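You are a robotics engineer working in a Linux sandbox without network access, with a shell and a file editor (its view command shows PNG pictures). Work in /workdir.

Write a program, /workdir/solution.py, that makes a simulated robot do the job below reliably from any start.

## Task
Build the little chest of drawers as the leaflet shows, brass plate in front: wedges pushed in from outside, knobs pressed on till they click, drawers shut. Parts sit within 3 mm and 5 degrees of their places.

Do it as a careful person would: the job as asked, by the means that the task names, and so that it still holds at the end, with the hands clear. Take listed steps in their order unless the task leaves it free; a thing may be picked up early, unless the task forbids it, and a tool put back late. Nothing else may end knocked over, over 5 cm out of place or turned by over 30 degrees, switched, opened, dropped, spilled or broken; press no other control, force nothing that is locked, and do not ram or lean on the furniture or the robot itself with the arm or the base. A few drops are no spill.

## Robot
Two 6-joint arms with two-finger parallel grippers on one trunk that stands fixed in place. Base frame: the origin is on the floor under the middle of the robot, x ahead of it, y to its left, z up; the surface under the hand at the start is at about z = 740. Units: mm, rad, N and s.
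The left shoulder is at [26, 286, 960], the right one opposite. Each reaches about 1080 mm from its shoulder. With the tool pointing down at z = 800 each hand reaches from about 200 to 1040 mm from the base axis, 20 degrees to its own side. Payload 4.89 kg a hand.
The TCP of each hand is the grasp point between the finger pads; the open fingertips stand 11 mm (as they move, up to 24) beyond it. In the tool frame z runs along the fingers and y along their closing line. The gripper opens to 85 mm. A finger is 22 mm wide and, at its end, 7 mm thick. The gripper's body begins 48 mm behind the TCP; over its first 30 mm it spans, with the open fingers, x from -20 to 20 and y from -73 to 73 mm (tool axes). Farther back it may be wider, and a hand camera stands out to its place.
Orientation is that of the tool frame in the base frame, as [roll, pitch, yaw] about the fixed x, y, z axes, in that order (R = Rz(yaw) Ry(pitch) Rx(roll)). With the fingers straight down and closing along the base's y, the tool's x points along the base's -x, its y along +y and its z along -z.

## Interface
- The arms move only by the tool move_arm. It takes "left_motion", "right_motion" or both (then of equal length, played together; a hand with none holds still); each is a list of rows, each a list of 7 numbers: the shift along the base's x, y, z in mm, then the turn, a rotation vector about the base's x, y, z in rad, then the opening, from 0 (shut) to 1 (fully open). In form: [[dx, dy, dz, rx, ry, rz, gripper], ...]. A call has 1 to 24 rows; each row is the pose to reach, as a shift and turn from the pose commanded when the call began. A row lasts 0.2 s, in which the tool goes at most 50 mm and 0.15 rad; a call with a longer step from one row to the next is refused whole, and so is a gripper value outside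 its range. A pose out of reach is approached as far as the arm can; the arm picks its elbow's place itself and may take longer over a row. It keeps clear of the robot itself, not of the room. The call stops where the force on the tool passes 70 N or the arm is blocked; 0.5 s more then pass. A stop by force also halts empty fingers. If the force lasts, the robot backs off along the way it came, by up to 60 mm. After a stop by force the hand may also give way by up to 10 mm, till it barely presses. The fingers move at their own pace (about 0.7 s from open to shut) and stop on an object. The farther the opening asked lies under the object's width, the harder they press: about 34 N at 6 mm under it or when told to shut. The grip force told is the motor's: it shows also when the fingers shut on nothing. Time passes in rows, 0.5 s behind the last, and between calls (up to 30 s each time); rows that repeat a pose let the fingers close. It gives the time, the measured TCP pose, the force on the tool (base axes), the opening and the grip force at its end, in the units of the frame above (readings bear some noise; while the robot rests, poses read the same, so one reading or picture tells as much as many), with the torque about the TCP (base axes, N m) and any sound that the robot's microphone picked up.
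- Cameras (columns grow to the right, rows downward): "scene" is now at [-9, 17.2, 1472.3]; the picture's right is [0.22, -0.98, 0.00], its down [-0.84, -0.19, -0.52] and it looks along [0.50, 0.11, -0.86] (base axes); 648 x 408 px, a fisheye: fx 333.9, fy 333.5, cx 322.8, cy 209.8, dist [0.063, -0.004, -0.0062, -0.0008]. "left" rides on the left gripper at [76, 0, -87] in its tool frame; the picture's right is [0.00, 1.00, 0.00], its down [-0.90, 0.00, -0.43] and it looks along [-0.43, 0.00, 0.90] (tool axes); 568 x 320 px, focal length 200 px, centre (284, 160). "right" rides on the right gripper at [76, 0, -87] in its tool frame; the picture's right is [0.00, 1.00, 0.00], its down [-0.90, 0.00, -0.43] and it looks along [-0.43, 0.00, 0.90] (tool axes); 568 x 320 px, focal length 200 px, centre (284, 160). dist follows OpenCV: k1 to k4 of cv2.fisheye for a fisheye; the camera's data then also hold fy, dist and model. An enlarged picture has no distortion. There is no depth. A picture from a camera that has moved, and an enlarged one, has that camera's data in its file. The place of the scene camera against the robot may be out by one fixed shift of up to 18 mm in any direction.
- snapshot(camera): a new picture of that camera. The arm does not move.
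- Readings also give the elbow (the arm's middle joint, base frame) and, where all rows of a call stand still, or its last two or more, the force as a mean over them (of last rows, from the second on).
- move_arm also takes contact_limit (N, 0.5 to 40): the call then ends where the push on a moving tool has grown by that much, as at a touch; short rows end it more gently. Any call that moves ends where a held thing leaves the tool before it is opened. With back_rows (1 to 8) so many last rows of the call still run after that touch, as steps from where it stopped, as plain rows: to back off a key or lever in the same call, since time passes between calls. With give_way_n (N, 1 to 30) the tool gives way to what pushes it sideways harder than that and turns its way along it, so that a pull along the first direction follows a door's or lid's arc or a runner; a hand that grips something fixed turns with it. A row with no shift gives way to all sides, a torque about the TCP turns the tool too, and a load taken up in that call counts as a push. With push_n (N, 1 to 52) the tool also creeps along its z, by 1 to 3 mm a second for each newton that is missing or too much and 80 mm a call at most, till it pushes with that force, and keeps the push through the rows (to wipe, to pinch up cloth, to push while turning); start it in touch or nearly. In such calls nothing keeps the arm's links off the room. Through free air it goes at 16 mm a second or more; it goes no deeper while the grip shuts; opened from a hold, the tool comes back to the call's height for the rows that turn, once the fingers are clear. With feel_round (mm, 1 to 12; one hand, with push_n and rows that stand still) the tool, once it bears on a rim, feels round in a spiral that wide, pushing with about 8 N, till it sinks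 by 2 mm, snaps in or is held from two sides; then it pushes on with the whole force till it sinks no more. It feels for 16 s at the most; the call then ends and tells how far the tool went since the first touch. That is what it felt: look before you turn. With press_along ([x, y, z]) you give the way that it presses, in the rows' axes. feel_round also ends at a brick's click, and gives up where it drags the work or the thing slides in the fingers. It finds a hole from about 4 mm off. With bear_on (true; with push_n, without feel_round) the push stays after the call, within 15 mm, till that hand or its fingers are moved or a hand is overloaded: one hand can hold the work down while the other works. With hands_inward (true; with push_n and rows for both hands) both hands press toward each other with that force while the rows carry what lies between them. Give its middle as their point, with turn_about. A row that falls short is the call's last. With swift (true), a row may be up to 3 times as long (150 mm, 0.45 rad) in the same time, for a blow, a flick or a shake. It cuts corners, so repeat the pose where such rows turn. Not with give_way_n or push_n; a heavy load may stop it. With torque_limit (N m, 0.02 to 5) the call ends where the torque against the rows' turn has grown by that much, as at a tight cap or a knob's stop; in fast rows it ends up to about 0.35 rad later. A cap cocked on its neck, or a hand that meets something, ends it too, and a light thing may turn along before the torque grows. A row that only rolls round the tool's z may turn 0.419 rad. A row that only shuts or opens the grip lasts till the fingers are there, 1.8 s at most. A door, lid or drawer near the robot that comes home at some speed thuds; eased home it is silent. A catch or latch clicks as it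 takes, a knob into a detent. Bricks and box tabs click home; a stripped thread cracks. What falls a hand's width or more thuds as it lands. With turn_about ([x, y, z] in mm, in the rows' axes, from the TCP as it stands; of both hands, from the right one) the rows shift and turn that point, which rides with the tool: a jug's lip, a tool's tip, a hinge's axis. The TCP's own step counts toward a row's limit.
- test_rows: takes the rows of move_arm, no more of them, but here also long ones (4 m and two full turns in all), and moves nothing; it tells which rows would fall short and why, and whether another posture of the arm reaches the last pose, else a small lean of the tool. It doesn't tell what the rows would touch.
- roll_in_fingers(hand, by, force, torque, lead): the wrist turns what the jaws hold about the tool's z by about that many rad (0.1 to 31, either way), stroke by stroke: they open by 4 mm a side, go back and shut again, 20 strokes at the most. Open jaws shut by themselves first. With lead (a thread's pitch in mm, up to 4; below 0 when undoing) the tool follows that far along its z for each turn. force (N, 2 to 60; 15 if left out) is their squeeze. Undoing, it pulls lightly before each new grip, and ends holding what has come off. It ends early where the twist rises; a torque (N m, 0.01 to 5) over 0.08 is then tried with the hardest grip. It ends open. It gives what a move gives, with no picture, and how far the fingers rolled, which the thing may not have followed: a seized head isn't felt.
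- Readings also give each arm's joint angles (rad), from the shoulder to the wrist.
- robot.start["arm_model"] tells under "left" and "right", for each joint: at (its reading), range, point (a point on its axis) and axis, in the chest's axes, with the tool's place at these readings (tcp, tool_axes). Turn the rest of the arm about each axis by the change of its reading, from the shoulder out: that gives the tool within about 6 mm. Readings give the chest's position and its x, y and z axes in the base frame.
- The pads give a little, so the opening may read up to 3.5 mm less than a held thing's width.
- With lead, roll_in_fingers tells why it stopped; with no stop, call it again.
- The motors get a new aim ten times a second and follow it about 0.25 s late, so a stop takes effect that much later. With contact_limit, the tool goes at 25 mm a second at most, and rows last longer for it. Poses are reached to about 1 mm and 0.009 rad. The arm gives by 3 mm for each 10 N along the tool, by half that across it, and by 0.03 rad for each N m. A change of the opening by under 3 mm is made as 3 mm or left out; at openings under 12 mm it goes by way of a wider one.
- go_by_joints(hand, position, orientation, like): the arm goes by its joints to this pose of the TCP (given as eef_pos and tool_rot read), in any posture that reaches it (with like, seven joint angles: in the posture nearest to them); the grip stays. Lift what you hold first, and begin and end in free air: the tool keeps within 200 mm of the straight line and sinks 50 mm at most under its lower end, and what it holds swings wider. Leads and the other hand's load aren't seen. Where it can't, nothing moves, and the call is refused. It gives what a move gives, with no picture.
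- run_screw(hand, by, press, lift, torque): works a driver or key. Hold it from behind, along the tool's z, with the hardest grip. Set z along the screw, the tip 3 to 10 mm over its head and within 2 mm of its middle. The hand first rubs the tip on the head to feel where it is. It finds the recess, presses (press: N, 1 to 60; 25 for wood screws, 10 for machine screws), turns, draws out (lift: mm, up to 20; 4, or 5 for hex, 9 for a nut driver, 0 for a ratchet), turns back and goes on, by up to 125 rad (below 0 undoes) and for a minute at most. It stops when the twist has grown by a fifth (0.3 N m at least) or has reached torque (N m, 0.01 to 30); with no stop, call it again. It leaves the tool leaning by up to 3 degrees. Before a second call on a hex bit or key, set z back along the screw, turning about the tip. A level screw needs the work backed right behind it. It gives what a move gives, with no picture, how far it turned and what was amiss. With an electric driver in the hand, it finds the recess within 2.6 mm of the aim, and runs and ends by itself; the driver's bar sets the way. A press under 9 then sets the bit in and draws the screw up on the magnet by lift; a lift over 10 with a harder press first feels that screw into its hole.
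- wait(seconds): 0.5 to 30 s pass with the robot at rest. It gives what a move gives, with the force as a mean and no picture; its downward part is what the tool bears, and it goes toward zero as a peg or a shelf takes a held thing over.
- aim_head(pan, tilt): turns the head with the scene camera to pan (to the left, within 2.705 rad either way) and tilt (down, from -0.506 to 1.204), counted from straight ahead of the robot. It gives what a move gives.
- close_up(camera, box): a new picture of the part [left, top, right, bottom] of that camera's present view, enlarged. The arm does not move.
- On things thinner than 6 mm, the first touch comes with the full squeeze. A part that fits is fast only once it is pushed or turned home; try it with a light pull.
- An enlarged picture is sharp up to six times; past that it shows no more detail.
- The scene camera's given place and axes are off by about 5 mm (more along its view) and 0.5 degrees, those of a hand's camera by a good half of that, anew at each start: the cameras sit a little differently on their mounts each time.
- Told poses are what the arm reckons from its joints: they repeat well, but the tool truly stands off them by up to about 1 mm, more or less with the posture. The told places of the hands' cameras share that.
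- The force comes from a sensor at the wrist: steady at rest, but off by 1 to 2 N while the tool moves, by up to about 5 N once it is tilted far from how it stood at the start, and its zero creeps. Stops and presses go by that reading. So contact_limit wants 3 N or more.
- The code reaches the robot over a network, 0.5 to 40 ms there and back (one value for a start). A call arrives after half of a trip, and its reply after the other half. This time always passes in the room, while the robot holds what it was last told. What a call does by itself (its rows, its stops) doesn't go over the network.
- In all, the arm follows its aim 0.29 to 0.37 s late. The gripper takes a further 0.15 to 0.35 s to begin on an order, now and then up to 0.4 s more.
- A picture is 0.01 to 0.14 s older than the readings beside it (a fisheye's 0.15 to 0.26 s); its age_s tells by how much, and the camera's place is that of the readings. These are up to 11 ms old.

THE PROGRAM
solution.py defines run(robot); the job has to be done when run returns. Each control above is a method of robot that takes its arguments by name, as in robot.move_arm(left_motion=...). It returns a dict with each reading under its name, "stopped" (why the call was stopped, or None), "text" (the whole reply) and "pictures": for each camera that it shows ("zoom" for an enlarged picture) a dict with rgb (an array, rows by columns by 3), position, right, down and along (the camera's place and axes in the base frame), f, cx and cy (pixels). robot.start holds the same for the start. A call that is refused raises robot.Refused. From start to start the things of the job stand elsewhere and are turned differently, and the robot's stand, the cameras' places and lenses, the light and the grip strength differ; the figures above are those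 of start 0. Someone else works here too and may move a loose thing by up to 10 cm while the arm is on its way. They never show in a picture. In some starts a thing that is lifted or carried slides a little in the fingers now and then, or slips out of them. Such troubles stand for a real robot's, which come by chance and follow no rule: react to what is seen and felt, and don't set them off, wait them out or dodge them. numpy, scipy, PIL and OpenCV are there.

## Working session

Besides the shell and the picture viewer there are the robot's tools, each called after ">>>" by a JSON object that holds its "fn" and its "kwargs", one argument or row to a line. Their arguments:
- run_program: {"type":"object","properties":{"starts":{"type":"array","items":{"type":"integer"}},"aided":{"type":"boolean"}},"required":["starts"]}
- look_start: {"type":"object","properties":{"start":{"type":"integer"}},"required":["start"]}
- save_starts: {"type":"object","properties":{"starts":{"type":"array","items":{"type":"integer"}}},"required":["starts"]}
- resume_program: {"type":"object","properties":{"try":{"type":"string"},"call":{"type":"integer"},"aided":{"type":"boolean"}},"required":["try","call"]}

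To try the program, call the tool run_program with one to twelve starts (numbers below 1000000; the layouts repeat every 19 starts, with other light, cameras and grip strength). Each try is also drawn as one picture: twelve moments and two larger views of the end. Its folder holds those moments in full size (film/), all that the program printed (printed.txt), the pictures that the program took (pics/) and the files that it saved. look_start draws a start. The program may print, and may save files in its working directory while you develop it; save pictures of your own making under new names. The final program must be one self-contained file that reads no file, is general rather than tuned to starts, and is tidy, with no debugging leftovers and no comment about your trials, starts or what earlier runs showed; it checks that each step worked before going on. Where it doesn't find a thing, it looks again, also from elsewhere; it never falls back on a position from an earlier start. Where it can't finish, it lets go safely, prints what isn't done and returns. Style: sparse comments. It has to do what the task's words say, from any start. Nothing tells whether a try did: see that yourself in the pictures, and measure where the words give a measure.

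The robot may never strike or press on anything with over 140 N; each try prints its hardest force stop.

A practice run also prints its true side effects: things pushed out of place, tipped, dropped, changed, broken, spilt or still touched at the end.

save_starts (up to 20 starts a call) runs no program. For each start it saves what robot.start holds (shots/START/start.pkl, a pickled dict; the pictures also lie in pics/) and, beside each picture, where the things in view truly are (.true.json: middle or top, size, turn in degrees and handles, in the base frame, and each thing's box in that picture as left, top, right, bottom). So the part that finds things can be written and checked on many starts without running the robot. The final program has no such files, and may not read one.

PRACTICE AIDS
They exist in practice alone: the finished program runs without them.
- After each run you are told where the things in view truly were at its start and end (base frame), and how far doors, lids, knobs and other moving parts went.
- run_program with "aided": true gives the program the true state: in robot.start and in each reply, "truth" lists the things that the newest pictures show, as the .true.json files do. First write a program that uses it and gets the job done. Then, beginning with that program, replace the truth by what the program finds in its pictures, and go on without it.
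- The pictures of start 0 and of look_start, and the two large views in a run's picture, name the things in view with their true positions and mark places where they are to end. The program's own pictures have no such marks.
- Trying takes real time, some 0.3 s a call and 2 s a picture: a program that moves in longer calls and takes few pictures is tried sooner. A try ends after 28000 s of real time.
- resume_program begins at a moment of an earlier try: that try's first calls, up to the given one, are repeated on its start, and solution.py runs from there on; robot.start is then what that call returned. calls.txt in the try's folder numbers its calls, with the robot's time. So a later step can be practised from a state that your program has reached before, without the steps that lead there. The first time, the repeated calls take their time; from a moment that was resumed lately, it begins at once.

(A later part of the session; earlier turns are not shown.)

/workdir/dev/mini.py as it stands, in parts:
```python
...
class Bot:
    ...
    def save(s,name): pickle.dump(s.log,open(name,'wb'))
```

>>> {"fn": "run_program", "kwargs": {
  "starts": [499985,509867,519729,529611,539474,549357,559219,569101,578984,588846]
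}}

```text
start 499985: the program ran to its end; ended at 1331 s after 777 calls; force stops 0; side effects: none; picture: runs/039_start499985/film.png
truly, at the start (base frame, mm): chest plinth middle [412.0, 34.0, 749.0], turned -99.0 degrees; left chest side middle [449.0, 305.0, 813.0], turned -83.0 degrees; right chest side middle [463.0, 186.0, 813.0], turned -83.0 degrees; chest partition middle [456.0, 246.0, 796.0], turned -83.0 degrees; chest backboard middle [537.0, 256.0, 789.0], turned -83.0 degrees; chest shelf middle [310.0, -328.0, 744.0], turned 169.0 degrees; chest shelf middle [464.0, -312.0, 744.0], turned -83.0 degrees; chest cover board middle [311.0, 260.0, 757.0], turned -89.0 degrees; tusk wedge middle [525.0, -20.0, 747.0], turned 161.0 degrees; tusk wedge middle [600.0, -96.0, 747.0], turned 114.0 degrees; small drawer middle [262.0, 7.0, 758.0], turned -69.0 degrees; small drawer middle [291.0, -164.0, 758.0], turned -120.0 degrees; small drawer middle [411.0, -117.0, 758.0], turned -104.0 degrees; small drawer middle [419.0, -222.0, 758.0], turned -96.0 degrees; drawer knob middle [636.0, -233.0, 763.0], turned -69.0 degrees; drawer knob middle [672.0, -219.0, 763.0], turned -69.0 degrees
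truly, at the end (base frame, mm): chest plinth middle [557.0, 29.0, 749.0], turned -111.0 degrees; left chest side middle [581.0, 89.0, 809.0], turned -111.0 degrees; right chest side middle [534.0, -31.0, 809.0], turned -112.0 degrees; chest partition middle [552.0, 31.0, 792.0], turned -111.0 degrees; chest backboard middle [593.0, 16.0, 797.0], turned -111.0 degrees; chest shelf middle [541.0, 1.0, 799.0], turned 69.0 degrees; chest shelf middle [565.0, 61.0, 799.0], turned -112.0 degrees; chest cover board middle [557.0, 29.0, 857.0], turned -111.0 degrees; tusk wedge middle [534.0, -29.0, 859.0], turned 69.0 degrees; tusk wedge middle [580.0, 87.0, 859.0], turned -112.0 degrees; small drawer middle [541.0, 1.0, 776.0], turned -111.0 degrees; small drawer middle [564.0, 60.0, 776.0], turned -111.0 degrees; small drawer middle [565.0, 60.0, 821.0], turned -111.0 degrees; small drawer middle [541.0, 1.0, 821.0], turned -111.0 degrees; drawer knob middle [499.0, 18.0, 821.0], turned -112.0 degrees; drawer knob middle [522.0, 77.0, 776.0], turned 70.0 degrees
Setback: the plinth is not to be seen
Setback: the shelf is not where it was
The chest is built.

start 509867: the program ran to its end; ended at 1307 s after 775 calls; force stops 0; side effects: none; picture: runs/039_start509867/film.png
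truly, at the start (base frame, mm): chest plinth middle [674.0, 245.0, 749.0], turned 93.0 degrees; left chest side middle [963.0, 404.0, 813.0], turned -146.0 degrees; right chest side middle [864.0, 336.0, 813.0], turned -146.0 degrees; chest partition middle [913.0, 370.0, 796.0], turned -146.0 degrees; chest backboard middle [960.0, 303.0, 789.0], turned -146.0 degrees; chest shelf middle [355.0, 39.0, 744.0], turned -125.0 degrees; chest shelf middle [447.0, -33.0, 744.0], turned -125.0 degrees; chest cover board middle [802.0, 494.0, 757.0], turned -139.0 degrees; tusk wedge middle [706.0, 62.0, 747.0], turned -132.0 degrees; tusk wedge middle [645.0, 19.0, 747.0], turned 172.0 degrees; small drawer middle [484.0, 199.0, 758.0], turned -144.0 degrees; small drawer middle [449.0, 103.0, 758.0], turned -158.0 degrees; small drawer middle [580.0, 84.0, 758.0], turned -133.0 degrees; small drawer middle [561.0, -6.0, 758.0], turned -134.0 degrees; drawer knob middle [553.0, -99.0, 763.0], turned -144.0 degrees; drawer knob middle [575.0, -129.0, 763.0], turned -144.0 degrees
truly, at the end (base frame, mm): chest plinth middle [726.0, 251.0, 749.0], turned -77.0 degrees; left chest side middle [712.0, 314.0, 809.0], turned -77.0 degrees; right chest side middle [740.0, 189.0, 809.0], turned -77.0 degrees; chest partition middle [720.0, 250.0, 792.0], turned -77.0 degrees; chest backboard middle [763.0, 260.0, 797.0], turned 103.0 degrees; chest shelf middle [728.0, 219.0, 799.0], turned -77.0 degrees; chest shelf middle [714.0, 282.0, 799.0], turned -77.0 degrees; chest cover board middle [725.0, 251.0, 857.0], turned 103.0 degrees; tusk wedge middle [739.0, 191.0, 859.0], turned 103.0 degrees; tusk wedge middle [712.0, 312.0, 859.0], turned -77.0 degrees; small drawer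 middle [728.0, 219.0, 776.0], turned -77.0 degrees; small drawer middle [714.0, 281.0, 776.0], turned -77.0 degrees; small drawer middle [728.0, 218.0, 821.0], turned -77.0 degrees; small drawer middle [714.0, 282.0, 821.0], turned -77.0 degrees; drawer knob middle [670.0, 270.0, 776.0], turned -77.0 degrees; drawer knob middle [684.0, 208.0, 776.0], turned -77.0 degrees
Setback: the cover is not where it was
The chest is built.

start 519729: the program ran to its end; ended at 1345 s after 775 calls; force stops 0; side effects: none; picture: runs/039_start519729/film.png
truly, at the start (base frame, mm): chest plinth middle [628.0, 215.0, 749.0], turned -76.0 degrees; left chest side middle [933.0, 338.0, 813.0], turned -124.0 degrees; right chest side middle [867.0, 238.0, 813.0], turned -124.0 degrees; chest partition middle [900.0, 288.0, 796.0], turned -124.0 degrees; chest backboard middle [968.0, 243.0, 789.0], turned -124.0 degrees; chest shelf middle [334.0, 18.0, 744.0], turned -174.0 degrees; chest shelf middle [431.0, -87.0, 744.0], turned -133.0 degrees; chest cover board middle [800.0, 414.0, 757.0], turned -128.0 degrees; tusk wedge middle [701.0, 78.0, 747.0], turned -171.0 degrees; tusk wedge middle [634.0, -115.0, 747.0], turned 20.0 degrees; small drawer middle [478.0, 164.0, 758.0], turned -130.0 degrees; small drawer middle [415.0, 111.0, 758.0], turned -125.0 degrees; small drawer middle [529.0, 66.0, 758.0], turned -128.0 degrees; small drawer middle [496.0, -20.0, 758.0], turned -144.0 degrees; drawer knob middle [515.0, -124.0, 763.0], turned -150.0 degrees; drawer knob middle [534.0, -157.0, 763.0], turned -150.0 degrees
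truly, at the end (base frame, mm): chest plinth middle [676.0, 227.0, 749.0], turned -85.0 degrees; left chest side middle [671.0, 291.0, 809.0], turned -85.0 degrees; right chest side middle [682.0, 163.0, 809.0], turned -85.0 degrees; chest partition middle [671.0, 226.0, 792.0], turned -85.0 degrees; chest backboard middle [715.0, 231.0, 797.0], turned 95.0 degrees; chest shelf middle [675.0, 194.0, 799.0], turned -85.0 degrees; chest shelf middle [669.0, 258.0, 799.0], turned -85.0 degrees; chest cover board middle [676.0, 227.0, 857.0], turned 95.0 degrees; tusk wedge middle [682.0, 165.0, 859.0], turned 95.0 degrees; tusk wedge middle [670.0, 289.0, 859.0], turned -85.0 degrees; small drawer middle [669.0, 258.0, 776.0], turned -85.0 degrees; small drawer middle [674.0, 194.0, 776.0], turned -85.0 degrees; small drawer middle [669.0, 258.0, 821.0], turned -85.0 degrees; small drawer middle [675.0, 195.0, 821.0], turned -85.0 degrees; drawer knob middle [624.0, 254.0, 776.0], turned -85.0 degrees; drawer knob middle [629.0, 190.0, 776.0], turned 95.0 degrees
Setback: the right hand was stopped: stopped in row 1 (right hand): the held thing left the tool; the commanded pose is now the measured one
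Setback: the right hand was stopped: stopped in row 3 (right hand): the held thing left the tool; the commanded pose is now the measured one
Setback: the wedge is not where it was
The chest is built.

start 529611: the program ran to its end; ended at 1253 s after 727 calls; force stops 0; side effects: none; picture: runs/039_start529611/film.png
truly, at the start (base frame, mm): chest plinth middle [728.0, -42.0, 749.0], turned 178.0 degrees; left chest side middle [882.0, 212.0, 813.0], turned -134.0 degrees; right chest side middle [798.0, 126.0, 813.0], turned -134.0 degrees; chest partition middle [840.0, 169.0, 796.0], turned -134.0 degrees; chest backboard middle [899.0, 112.0, 789.0], turned -134.0 degrees; chest shelf middle [347.0, -153.0, 744.0], turned -35.0 degrees; chest shelf middle [473.0, -266.0, 744.0], turned -123.0 degrees; chest cover board middle [758.0, 283.0, 757.0], turned -140.0 degrees; tusk wedge middle [669.0, -182.0, 747.0], turned -131.0 degrees; tusk wedge middle [646.0, -304.0, 747.0], turned -74.0 degrees; small drawer middle [545.0, 47.0, 758.0], turned -132.0 degrees; small drawer middle [419.0, -25.0, 758.0], turned -130.0 degrees; small drawer middle [585.0, -127.0, 758.0], turned -130.0 degrees; small drawer middle [467.0, -126.0, 758.0], turned -154.0 degrees; drawer knob middle [571.0, -331.0, 763.0], turned -142.0 degrees; drawer knob middle [594.0, -361.0, 763.0], turned -142.0 degrees
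truly, at the end (base frame, mm): chest plinth middle [677.0, 55.0, 749.0], turned -70.0 degrees; left chest side middle [656.0, 116.0, 809.0], turned -70.0 degrees; right chest side middle [699.0, -5.0, 809.0], turned -70.0 degrees; chest partition middle [672.0, 53.0, 792.0], turned -70.0 degrees; chest backboard middle [714.0, 68.0, 797.0], turned 110.0 degrees; chest shelf middle [684.0, 24.0, 799.0], turned 110.0 degrees; chest shelf middle [662.0, 84.0, 799.0], turned -70.0 degrees; chest cover board middle [677.0, 55.0, 857.0], turned 110.0 degrees; tusk wedge middle [656.0, 114.0, 859.0], turned -70.0 degrees; tusk wedge middle [698.0, -3.0, 859.0], turned 110.0 degrees; small drawer middle [684.0, 24.0, 776.0], turned -70.0 degrees; small drawer middle [684.0, 24.0, 821.0], turned -70.0 degrees; small drawer middle [662.0, 84.0, 821.0], turned -70.0 degrees; small drawer middle [662.0, 84.0, 776.0], turned -70.0 degrees; drawer knob middle [619.0, 69.0, 776.0], turned -70.0 degrees; drawer knob middle [641.0, 8.0, 776.0], turned 107.0 degrees
Setback: the left side is not where it was
The chest is built.

start 539474: the program ran to its end; ended at 1189 s after 707 calls; force stops 0; side effects: none; picture: runs/039_start539474/film.png
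truly, at the start (base frame, mm): chest plinth middle [689.0, -109.0, 749.0], turned -48.0 degrees; left chest side middle [835.0, 97.0, 813.0], turned -112.0 degrees; right chest side middle [790.0, -15.0, 813.0], turned -112.0 degrees; chest partition middle [812.0, 41.0, 796.0], turned -112.0 degrees; chest backboard middle [888.0, 11.0, 789.0], turned -112.0 degrees; chest shelf middle [327.0, -232.0, 744.0], turned 48.0 degrees; chest shelf middle [543.0, -408.0, 744.0], turned 118.0 degrees; chest cover board middle [783.0, 237.0, 757.0], turned -130.0 degrees; tusk wedge middle [660.0, -238.0, 747.0], turned 115.0 degrees; tusk wedge middle [611.0, -321.0, 747.0], turned 5.0 degrees; small drawer middle [492.0, -72.0, 758.0], turned -140.0 degrees; small drawer middle [390.0, -162.0, 758.0], turned -123.0 degrees; small drawer middle [572.0, -146.0, 758.0], turned -134.0 degrees; small drawer middle [529.0, -247.0, 758.0], turned -152.0 degrees; drawer knob middle [446.0, -266.0, 763.0], turned -152.0 degrees; drawer knob middle [463.0, -300.0, 763.0], turned -152.0 degrees
truly, at the end (base frame, mm): chest plinth middle [653.0, 30.0, 749.0], turned -107.0 degrees; left chest side middle [672.0, 91.0, 809.0], turned -107.0 degrees; right chest side middle [635.0, -32.0, 809.0], turned -107.0 degrees; chest partition middle [648.0, 31.0, 792.0], turned -107.0 degrees; chest backboard middle [691.0, 19.0, 797.0], turned -107.0 degrees; chest shelf middle [658.0, 61.0, 799.0], turned 73.0 degrees; chest shelf middle [640.0, 0.0, 799.0], turned 73.0 degrees; chest cover board middle [653.0, 30.0, 857.0], turned 73.0 degrees; tusk wedge middle [635.0, -30.0, 859.0], turned 73.0 degrees; tusk wedge middle [671.0, 89.0, 859.0], turned -107.0 degrees; small drawer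 middle [658.0, 61.0, 821.0], turned -107.0 degrees; small drawer middle [640.0, 1.0, 821.0], turned -107.0 degrees; small drawer middle [640.0, 0.0, 776.0], turned -107.0 degrees; small drawer middle [658.0, 61.0, 776.0], turned -107.0 degrees; drawer knob middle [597.0, 14.0, 821.0], turned -107.0 degrees; drawer knob middle [615.0, 74.0, 821.0], turned -107.0 degrees
The chest is built.

start 549357: the program ran to its end; ended at 1260 s after 741 calls; force stops 0; side effects: none; picture: runs/039_start549357/film.png
truly, at the start (base frame, mm): chest plinth middle [623.0, 55.0, 749.0], turned 114.0 degrees; left chest side middle [905.0, 250.0, 813.0], turned -113.0 degrees; right chest side middle [858.0, 140.0, 813.0], turned -113.0 degrees; chest partition middle [882.0, 195.0, 796.0], turned -113.0 degrees; chest backboard middle [957.0, 163.0, 789.0], turned -113.0 degrees; chest shelf middle [390.0, -188.0, 744.0], turned 59.0 degrees; chest shelf middle [656.0, -388.0, 744.0], turned 144.0 degrees; chest cover board middle [786.0, 338.0, 757.0], turned 38.0 degrees; tusk wedge middle [719.0, -117.0, 747.0], turned 41.0 degrees; tusk wedge middle [645.0, -188.0, 747.0], turned 72.0 degrees; small drawer middle [426.0, 19.0, 758.0], turned -140.0 degrees; small drawer middle [364.0, -29.0, 758.0], turned -130.0 degrees; small drawer middle [542.0, -70.0, 758.0], turned -147.0 degrees; small drawer middle [504.0, -162.0, 758.0], turned -130.0 degrees; drawer knob middle [470.0, -221.0, 747.0], turned -118.0 degrees; drawer knob middle [500.0, -278.0, 763.0], turned -137.0 degrees
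truly, at the end (base frame, mm): chest plinth middle [680.0, 117.0, 749.0], turned -78.0 degrees; left chest side middle [666.0, 179.0, 809.0], turned -78.0 degrees; right chest side middle [694.0, 54.0, 809.0], turned -78.0 degrees; chest partition middle [674.0, 116.0, 792.0], turned -78.0 degrees; chest backboard middle [718.0, 125.0, 797.0], turned 102.0 degrees; chest shelf middle [682.0, 85.0, 799.0], turned 102.0 degrees; chest shelf middle [668.0, 147.0, 799.0], turned 102.0 degrees; chest cover board middle [680.0, 116.0, 857.0], turned -78.0 degrees; tusk wedge middle [666.0, 177.0, 859.0], turned -78.0 degrees; tusk wedge middle [693.0, 55.0, 859.0], turned 102.0 degrees; small drawer middle [682.0, 84.0, 776.0], turned -78.0 degrees; small drawer middle [668.0, 147.0, 776.0], turned -78.0 degrees; small drawer middle [682.0, 85.0, 821.0], turned -78.0 degrees; small drawer middle [668.0, 147.0, 821.0], turned -78.0 degrees; drawer knob middle [624.0, 138.0, 776.0], turned -78.0 degrees; drawer knob middle [638.0, 75.0, 821.0], turned -78.0 degrees
The chest is built.

start 559219: the program ran to its end; ended at 1270 s after 744 calls; force stops 0; side effects: none; picture: runs/039_start559219/film.png
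truly, at the start (base frame, mm): chest plinth middle [746.0, 106.0, 749.0], turned -119.0 degrees; left chest side middle [971.0, 286.0, 813.0], turned -148.0 degrees; right chest side middle [869.0, 223.0, 813.0], turned -148.0 degrees; chest partition middle [920.0, 255.0, 796.0], turned -148.0 degrees; chest backboard middle [963.0, 185.0, 789.0], turned -148.0 degrees; chest shelf middle [370.0, -33.0, 744.0], turned -168.0 degrees; chest shelf middle [482.0, -105.0, 744.0], turned -138.0 degrees; chest cover board middle [757.0, 358.0, 757.0], turned -140.0 degrees; tusk wedge middle [696.0, -104.0, 747.0], turned -83.0 degrees; tusk wedge middle [606.0, -132.0, 747.0], turned 140.0 degrees; small drawer middle [535.0, 95.0, 758.0], turned -147.0 degrees; small drawer middle [452.0, 27.0, 758.0], turned -139.0 degrees; small drawer middle [630.0, 0.0, 758.0], turned -116.0 degrees; small drawer middle [548.0, -53.0, 758.0], turned -144.0 degrees; drawer knob middle [573.0, -218.0, 763.0], turned -125.0 degrees; drawer knob middle [604.0, -239.0, 763.0], turned -125.0 degrees
truly, at the end (base frame, mm): chest plinth middle [736.0, 129.0, 749.0], turned -122.0 degrees; left chest side middle [771.0, 183.0, 809.0], turned -122.0 degrees; right chest side middle [702.0, 75.0, 809.0], turned -122.0 degrees; chest partition middle [732.0, 132.0, 792.0], turned -123.0 degrees; chest backboard middle [769.0, 108.0, 797.0], turned -122.0 degrees; chest shelf middle [715.0, 104.0, 799.0], turned 57.0 degrees; chest shelf middle [750.0, 158.0, 799.0], turned -123.0 degrees; chest cover board middle [736.0, 129.0, 857.0], turned -122.0 degrees; tusk wedge middle [770.0, 181.0, 859.0], turned -122.0 degrees; tusk wedge middle [703.0, 76.0, 859.0], turned 58.0 degrees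; small drawer middle [749.0, 158.0, 776.0], turned -122.0 degrees; small drawer middle [715.0, 105.0, 776.0], turned -123.0 degrees; small drawer middle [750.0, 158.0, 821.0], turned -123.0 degrees; small drawer middle [715.0, 104.0, 821.0], turned -122.0 degrees; drawer knob middle [711.0, 182.0, 776.0], turned 58.0 degrees; drawer knob middle [711.0, 183.0, 821.0], turned 57.0 degrees
Setback: the drawer slipped out of the left hand
The chest is built.

start 569101: the program ran to its end; ended at 1208 s after 716 calls; force stops 0; side effects: none; picture: runs/039_start569101/film.png
truly, at the start (base frame, mm): chest plinth middle [618.0, 128.0, 749.0], turned 140.0 degrees; left chest side middle [891.0, 210.0, 813.0], turned -143.0 degrees; right chest side middle [796.0, 137.0, 813.0], turned -143.0 degrees; chest partition middle [843.0, 173.0, 796.0], turned -143.0 degrees; chest backboard middle [893.0, 108.0, 789.0], turned -143.0 degrees; chest shelf middle [335.0, -95.0, 744.0], turned 56.0 degrees; chest shelf middle [453.0, -179.0, 744.0], turned -134.0 degrees; chest cover board middle [805.0, 349.0, 757.0], turned -134.0 degrees; tusk wedge middle [741.0, -50.0, 747.0], turned -103.0 degrees; tusk wedge middle [672.0, -180.0, 747.0], turned 44.0 degrees; small drawer middle [498.0, 79.0, 758.0], turned -128.0 degrees; small drawer middle [382.0, 22.0, 758.0], turned -146.0 degrees; small drawer middle [595.0, -55.0, 758.0], turned -141.0 degrees; small drawer middle [483.0, -92.0, 758.0], turned -124.0 degrees; drawer knob middle [509.0, -228.0, 763.0], turned -127.0 degrees; drawer knob middle [539.0, -251.0, 763.0], turned -127.0 degrees
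truly, at the end (base frame, mm): chest plinth middle [665.0, 127.0, 749.0], turned -71.0 degrees; left chest side middle [644.0, 188.0, 809.0], turned -71.0 degrees; right chest side middle [687.0, 67.0, 809.0], turned -71.0 degrees; chest partition middle [660.0, 125.0, 792.0], turned -70.0 degrees; chest backboard middle [701.0, 140.0, 797.0], turned 109.0 degrees; chest shelf middle [650.0, 156.0, 799.0], turned 110.0 degrees; chest shelf middle [671.0, 95.0, 799.0], turned -70.0 degrees; chest cover board middle [665.0, 127.0, 857.0], turned 109.0 degrees; tusk wedge middle [686.0, 68.0, 859.0], turned 109.0 degrees; tusk wedge middle [644.0, 186.0, 859.0], turned -71.0 degrees; small drawer middle [650.0, 156.0, 776.0], turned -70.0 degrees; small drawer middle [671.0, 95.0, 776.0], turned -71.0 degrees; small drawer middle [671.0, 95.0, 821.0], turned -70.0 degrees; small drawer middle [650.0, 156.0, 821.0], turned -70.0 degrees; drawer knob middle [607.0, 140.0, 776.0], turned 51.0 degrees; drawer knob middle [628.0, 80.0, 776.0], turned -71.0 degrees
The chest is built.

start 578984: the program ran to its end; ended at 1382 s after 796 calls; force stops 0; side effects: none; picture: runs/039_start578984/film.png
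truly, at the start (base frame, mm): chest plinth middle [658.0, 179.0, 749.0], turned -118.0 degrees; left chest side middle [968.0, 229.0, 813.0], turned -148.0 degrees; right chest side middle [866.0, 165.0, 813.0], turned -148.0 degrees; chest partition middle [917.0, 197.0, 796.0], turned -148.0 degrees; chest backboard middle [960.0, 127.0, 789.0], turned -148.0 degrees; chest shelf middle [394.0, -71.0, 744.0], turned -173.0 degrees; chest shelf middle [498.0, -161.0, 744.0], turned 21.0 degrees; chest cover board middle [812.0, 343.0, 757.0], turned -137.0 degrees; tusk wedge middle [773.0, -20.0, 747.0], turned -131.0 degrees; tusk wedge middle [691.0, -121.0, 747.0], turned -84.0 degrees; small drawer middle [567.0, 58.0, 758.0], turned -139.0 degrees; small drawer middle [482.0, -19.0, 758.0], turned -150.0 degrees; small drawer middle [636.0, -33.0, 758.0], turned -134.0 degrees; small drawer middle [583.0, -112.0, 758.0], turned -130.0 degrees; drawer knob middle [596.0, -205.0, 763.0], turned -128.0 degrees; drawer knob middle [626.0, -229.0, 763.0], turned -128.0 degrees
truly, at the end (base frame, mm): chest plinth middle [723.0, 123.0, 749.0], turned -71.0 degrees; left chest side middle [703.0, 183.0, 809.0], turned -71.0 degrees; right chest side middle [744.0, 62.0, 809.0], turned -71.0 degrees; chest partition middle [718.0, 121.0, 792.0], turned -71.0 degrees; chest backboard middle [760.0, 135.0, 797.0], turned 109.0 degrees; chest shelf middle [709.0, 151.0, 799.0], turned -71.0 degrees; chest shelf middle [730.0, 91.0, 799.0], turned 109.0 degrees; chest cover board middle [723.0, 122.0, 857.0], turned 109.0 degrees; tusk wedge middle [743.0, 64.0, 859.0], turned 109.0 degrees; tusk wedge middle [703.0, 182.0, 859.0], turned -71.0 degrees; small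 drawer middle [708.0, 151.0, 776.0], turned -70.0 degrees; small drawer middle [729.0, 90.0, 776.0], turned -71.0 degrees; small drawer middle [730.0, 90.0, 821.0], turned -71.0 degrees; small drawer middle [709.0, 151.0, 821.0], turned -71.0 degrees; drawer knob middle [687.0, 76.0, 776.0], turned 103.0 degrees; drawer knob middle [687.0, 76.0, 821.0], turned 109.0 degrees
Setback: the right hand was stopped: stopped in row 1 (right hand): the held thing left the tool; the commanded pose is now the measured one
The chest is built.

start 588846: the program ran to its end; ended at 1287 s after 750 calls; force stops 0; side effects: none; picture: runs/039_start588846/film.png
truly, at the start (base frame, mm): chest plinth middle [759.0, 0.0, 749.0], turned -20.0 degrees; left chest side middle [939.0, 273.0, 813.0], turned -117.0 degrees; right chest side middle [884.0, 166.0, 813.0], turned -117.0 degrees; chest partition middle [912.0, 219.0, 796.0], turned -117.0 degrees; chest backboard middle [984.0, 182.0, 789.0], turned -117.0 degrees; chest shelf middle [365.0, -88.0, 744.0], turned -35.0 degrees; chest shelf middle [660.0, -328.0, 744.0], turned -117.0 degrees; chest cover board middle [657.0, 200.0, 757.0], turned -145.0 degrees; tusk wedge middle [710.0, -177.0, 747.0], turned -135.0 degrees; tusk wedge middle [616.0, -201.0, 747.0], turned 18.0 degrees; small drawer middle [520.0, 7.0, 758.0], turned -134.0 degrees; small drawer middle [450.0, -40.0, 758.0], turned -128.0 degrees; small drawer middle [636.0, -82.0, 758.0], turned -136.0 degrees; small drawer middle [559.0, -122.0, 758.0], turned -121.0 degrees; drawer knob middle [498.0, -181.0, 763.0], turned -147.0 degrees; drawer knob middle [519.0, -213.0, 763.0], turned -147.0 degrees
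truly, at the end (base frame, mm): chest plinth middle [754.0, 34.0, 749.0], turned -123.0 degrees; left chest side middle [789.0, 87.0, 809.0], turned -123.0 degrees; right chest side middle [719.0, -20.0, 809.0], turned -123.0 degrees; chest partition middle [749.0, 37.0, 792.0], turned -123.0 degrees; chest backboard middle [786.0, 13.0, 797.0], turned -123.0 degrees; chest shelf middle [768.0, 63.0, 799.0], turned 56.0 degrees; chest shelf middle [733.0, 9.0, 799.0], turned -123.0 degrees; chest cover board middle [754.0, 34.0, 857.0], turned -123.0 degrees; tusk wedge middle [719.0, -18.0, 859.0], turned 57.0 degrees; tusk wedge middle [788.0, 86.0, 859.0], turned -123.0 degrees; small drawer middle [768.0, 63.0, 776.0], turned -123.0 degrees; small drawer middle [767.0, 63.0, 821.0], turned -123.0 degrees; small drawer middle [732.0, 9.0, 776.0], turned -123.0 degrees; small drawer middle [732.0, 9.0, 821.0], turned -123.0 degrees; drawer knob middle [730.0, 88.0, 776.0], turned -123.0 degrees; drawer knob middle [694.0, 34.0, 776.0], turned -123.0 degrees
The chest is built.
```

```bash
cd /workdir; cp final_039.py solution.py; diff runs/039_start499985/solution.py solution.py | grep -c '^>'; diff runs/039_start499985/solution.py solution.py | head -1; python3 dev/lint.py | head -12; grep -n "^import\|^from\|open(\|truth\|time\.time" solution.py; tail -4 solution.py
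python3 - <<'E'
from PIL import Image
import glob
ds=sorted(glob.glob('/workdir/runs/039_start*'))
out=Image.new('RGB',(4*420,3*330))
for i,d in enumerate(ds):
    im=Image.open(d+'/film.png').convert('RGB').crop((960,400,1280,600))
    fs=sorted(glob.glob(d+'/film/*'))
    if i==0: print([f.split('/')[-1] for f in fs])
    out.paste(im.resize((420,262),Image.LANCZOS),(i%4*420,i//4*330))
out.save('/workdir/pics/ends_039.png')
E
for s in 519729 578984 559219; do echo $s; grep -n "left the tool\|thud" runs/039_start$s/calls.txt | cut -c1-200 | head -5; done; head -3 runs/039_start519729/calls.txt | cut -c1-200; ls runs/039_start519729/pics | head -4
```

```text
0
2305,2328d2304
undefined []
attrs never read []
long Counter({120: 46})
trailing [] triple blank []
comments:
   # Axes as in the finished chest: x to the right, y to the back, z up, from the middle of the plinth's top.
   SHAPES['knob'].soft |= SHAPES['knob'].points[:, 2] < 16  # its lower ridges show only as outline
   # Where each part belongs, in the order of the leaflet, and the way along which it goes in.
   # The turns in which a part may lie on the table, the usual one first.
   # Per colour: middle and spread of log(red/green), log(blue/green) against the table's, and the range of brightness.
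   self.possible &= self.radius > 220  # with the wrist right over the shoulder, the elbow swings into the trunk
   # Turns that leave a part as it was.
2:import collections
3:import contextlib
4:import copy
5:import functools
6:import itertools
8:import cv2
9:import numpy as np
10:from scipy import fft
11:from scipy.optimize import least_squares
12:from scipy.spatial import ConvexHull
13:from scipy.spatial.distance import cdist
14:from scipy.spatial.transform import Rotation


def run(robot):
    Job(robot).build()
['00_0s.png', '01_50s.png', '02_98s.png', '03_143s.png', '04_207s.png', '05_329s.png', '06_453s.png', '07_700s.png', '08_818s.png', '09_960s.png', '10_1185s.png', '11_1331s.png']
519729
578984
559219
1 3.1 s move_arm
2 5.6 s move_arm
3 6.7 s aim_head
000_left.json
000_left.png
000_right.json
000_right.png
```

View /workdir/pics/ends_039.png

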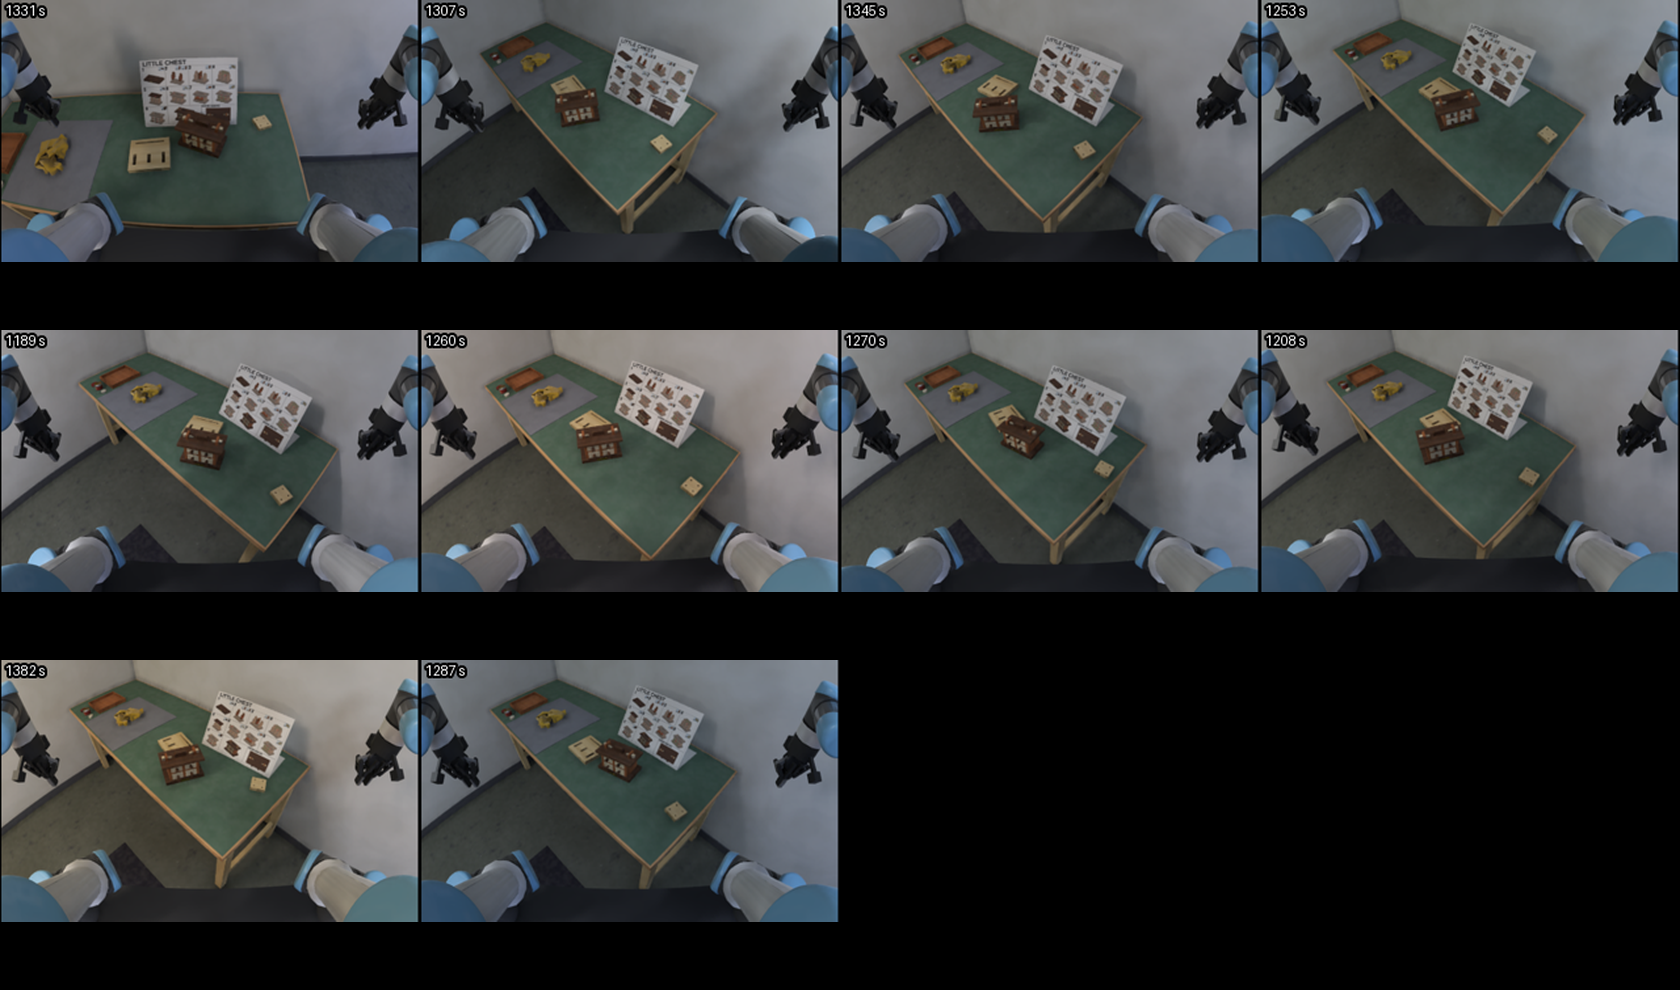

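```bash
cd /workdir; cat > /tmp/m.py <<'E'
import numpy as np
# x y z turn: plinth, left, right, partition, back, shelf x2, cover, wedge x2, drawer x4, knob x2
T={499985:"557 29 749 -111 581 89 809 -111 534 -31 809 -112 552 31 792 -111 593 16 797 -111 541 1 799 69 565 61 799 -112 557 29 857 -111 534 -29 859 69 580 87 859 -112 541 1 776 -111 564 60 776 -111 565 60 821 -111 541 1 821 -111 499 18 821 -112 522 77 776 70",
509867:"726 251 749 -77 712 314 809 -77 740 189 809 -77 720 250 792 -77 763 260 797 103 728 219 799 -77 714 282 799 -77 725 251 857 103 739 191 859 103 712 312 859 -77 728 219 776 -77 714 281 776 -77 728 218 821 -77 714 282 821 -77 670 270 776 -77 684 208 776 -77",
519729:"676 227 749 -85 671 291 809 -85 682 163 809 -85 671 226 792 -85 715 231 797 95 675 194 799 -85 669 258 799 -85 676 227 857 95 682 165 859 95 670 289 859 -85 669 258 776 -85 674 194 776 -85 669 258 821 -85 675 195 821 -85 624 254 776 -85 629 190 776 95",
529611:"677 55 749 -70 656 116 809 -70 699 -5 809 -70 672 53 792 -70 714 68 797 110 684 24 799 110 662 84 799 -70 677 55 857 110 656 114 859 -70 698 -3 859 110 684 24 776 -70 684 24 821 -70 662 84 821 -70 662 84 776 -70 619 69 776 -70 641 8 776 107",
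539474:"653 30 749 -107 672 91 809 -107 635 -32 809 -107 648 31 792 -107 691 19 797 -107 658 61 799 73 640 0 799 73 653 30 857 73 635 -30 859 73 671 89 859 -107 658 61 821 -107 640 1 821 -107 640 0 776 -107 658 61 776 -107 597 14 821 -107 615 74 821 -107",
549357:"680 117 749 -78 666 179 809 -78 694 54 809 -78 674 116 792 -78 718 125 797 102 682 85 799 102 668 147 799 102 680 116 857 -78 666 177 859 -78 693 55 859 102 682 84 776 -78 668 147 776 -78 682 85 821 -78 668 147 821 -78 624 138 776 -78 638 75 821 -78",
559219:"736 129 749 -122 771 183 809 -122 702 75 809 -122 732 132 792 -123 769 108 797 -122 715 104 799 57 750 158 799 -123 736 129 857 -122 770 181 859 -122 703 76 859 58 749 158 776 -122 715 105 776 -123 750 158 821 -123 715 104 821 -122 711 182 776 58 711 183 821 57",
569101:"665 127 749 -71 644 188 809 -71 687 67 809 -71 660 125 792 -70 701 140 797 109 650 156 799 110 671 95 799 -70 665 127 857 109 686 68 859 109 644 186 859 -71 650 156 776 -70 671 95 776 -71 671 95 821 -70 650 156 821 -70 607 140 776 51 628 80 776 -71",
578984:"723 123 749 -71 703 183 809 -71 744 62 809 -71 718 121 792 -71 760 135 797 109 709 151 799 -71 730 91 799 109 723 122 857 109 743 64 859 109 703 182 859 -71 708 151 776 -70 729 90 776 -71 730 90 821 -71 709 151 821 -71 687 76 776 103 687 76 821 109",
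588846:"754 34 749 -123 789 87 809 -123 719 -20 809 -123 749 37 792 -123 786 13 797 -123 768 63 799 56 733 9 799 -123 754 34 857 -123 719 -18 859 57 788 86 859 -123 768 63 776 -123 767 63 821 -123 732 9 776 -123 732 9 821 -123 730 88 776 -123 694 34 776 -123"}
R=[]
for s,t in T.items():
    a=np.array(t.split(),float).reshape(-1,4); h=np.radians(a[0,3]); d=a[:,:3]-a[0,:3]
    x=d[:,0]*np.cos(h)+d[:,1]*np.sin(h); y=-d[:,0]*np.sin(h)+d[:,1]*np.cos(h)
    z=d[:,2].copy(); z[10:]=np.where(z[10:]>50,z[10:]-45,z[10:])
    R.append(np.c_[abs(x),y,z]); tw=(a[:14,3]-a[0,3]+90)%180-90; full=(a[[1,2,10,11,12,13],3]-a[0,3]+180)%360-180
    print(s,'turn',abs(tw).max(),'sides/drawers way round',abs(full).max())
R=np.array(R); m=np.median(R,0); print(m.round(1).tolist()); print('worst off median',np.linalg.norm(R-m,axis=2).max(1).round(1))
from PIL import Image; import glob
out=Image.new('RGB',(5*320,2*320)); C=[(203,132),(156,106),(157,112),(195,108),(201,115),(177,110),(180,106),(180,110),(182,103),(199,101)]
for i,(d,c) in enumerate(zip(sorted(glob.glob('/workdir/runs/039_start*')),C)):
    im=Image.open(sorted(glob.glob(d+'/film/*'))[-1]).convert('RGB'); k=im.width/420
    out.paste(im.crop([int(k*v) for v in(c[0]-34,c[1]-34,c[0]+34,c[1]+34)]).resize((320,320),Image.LANCZOS).point(lambda v:int(255*(v/255)**.7)),(i%5*320,i//5*320))
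out.save('/workdir/pics/fronts_039.png')
E
python3 /tmp/m.py; cmp solution.py final_039.py && echo same
```

```text
499985 turn 1.0 sides/drawers way round 1.0
509867 turn 0.0 sides/drawers way round 0.0
519729 turn 0.0 sides/drawers way round 0.0
529611 turn 0.0 sides/drawers way round 0.0
539474 turn 0.0 sides/drawers way round 0.0
549357 turn 0.0 sides/drawers way round 0.0
559219 turn 1.0 sides/drawers way round 1.0
569101 turn 1.0 sides/drawers way round 1.0
578984 turn 1.0 sides/drawers way round 1.0
588846 turn 1.0 sides/drawers way round 0.0
[[0.0, 0.0, 0.0], [64.3, 0.6, 60.0], [64.3, 0.1, 60.0], [0.3, -5.4, 43.0], [0.5, 38.9, 48.0], [31.8, -4.4, 50.0], [32.4, -4.1, 50.0], [0.0, 0.0, 108.0], [62.3, 0.0, 110.0], [62.3, 0.0, 110.0], [31.6, -4.5, 27.0], [31.7, -4.9, 27.0], [32.3, -4.2, 27.0], [32.1, -4.6, 27.0], [31.7, -49.6, 27.0], [32.4, -49.9, 27.0]]
worst off median [0.9 1.3 1.1 1.3 1.6 1.5 1.3 1.2 1.5 1.1]
same
```

View /workdir/pics/fronts_039.png

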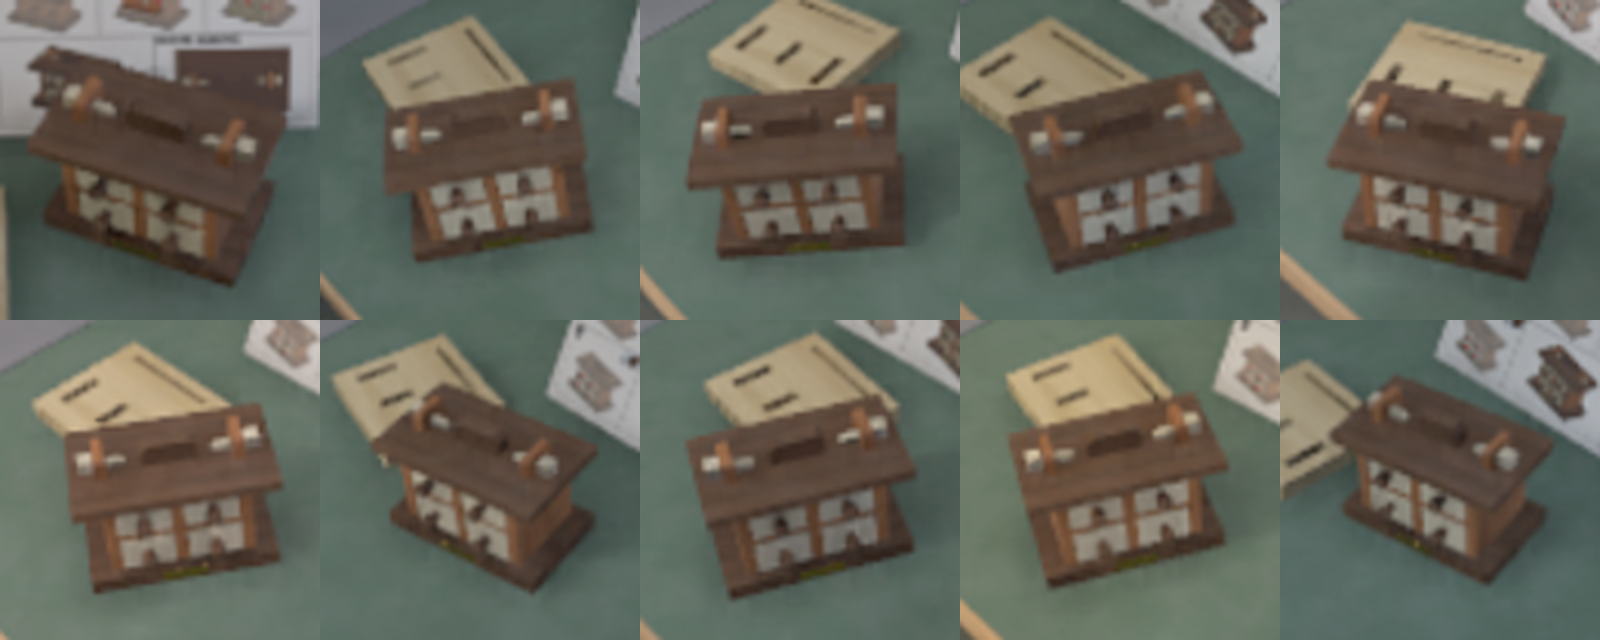

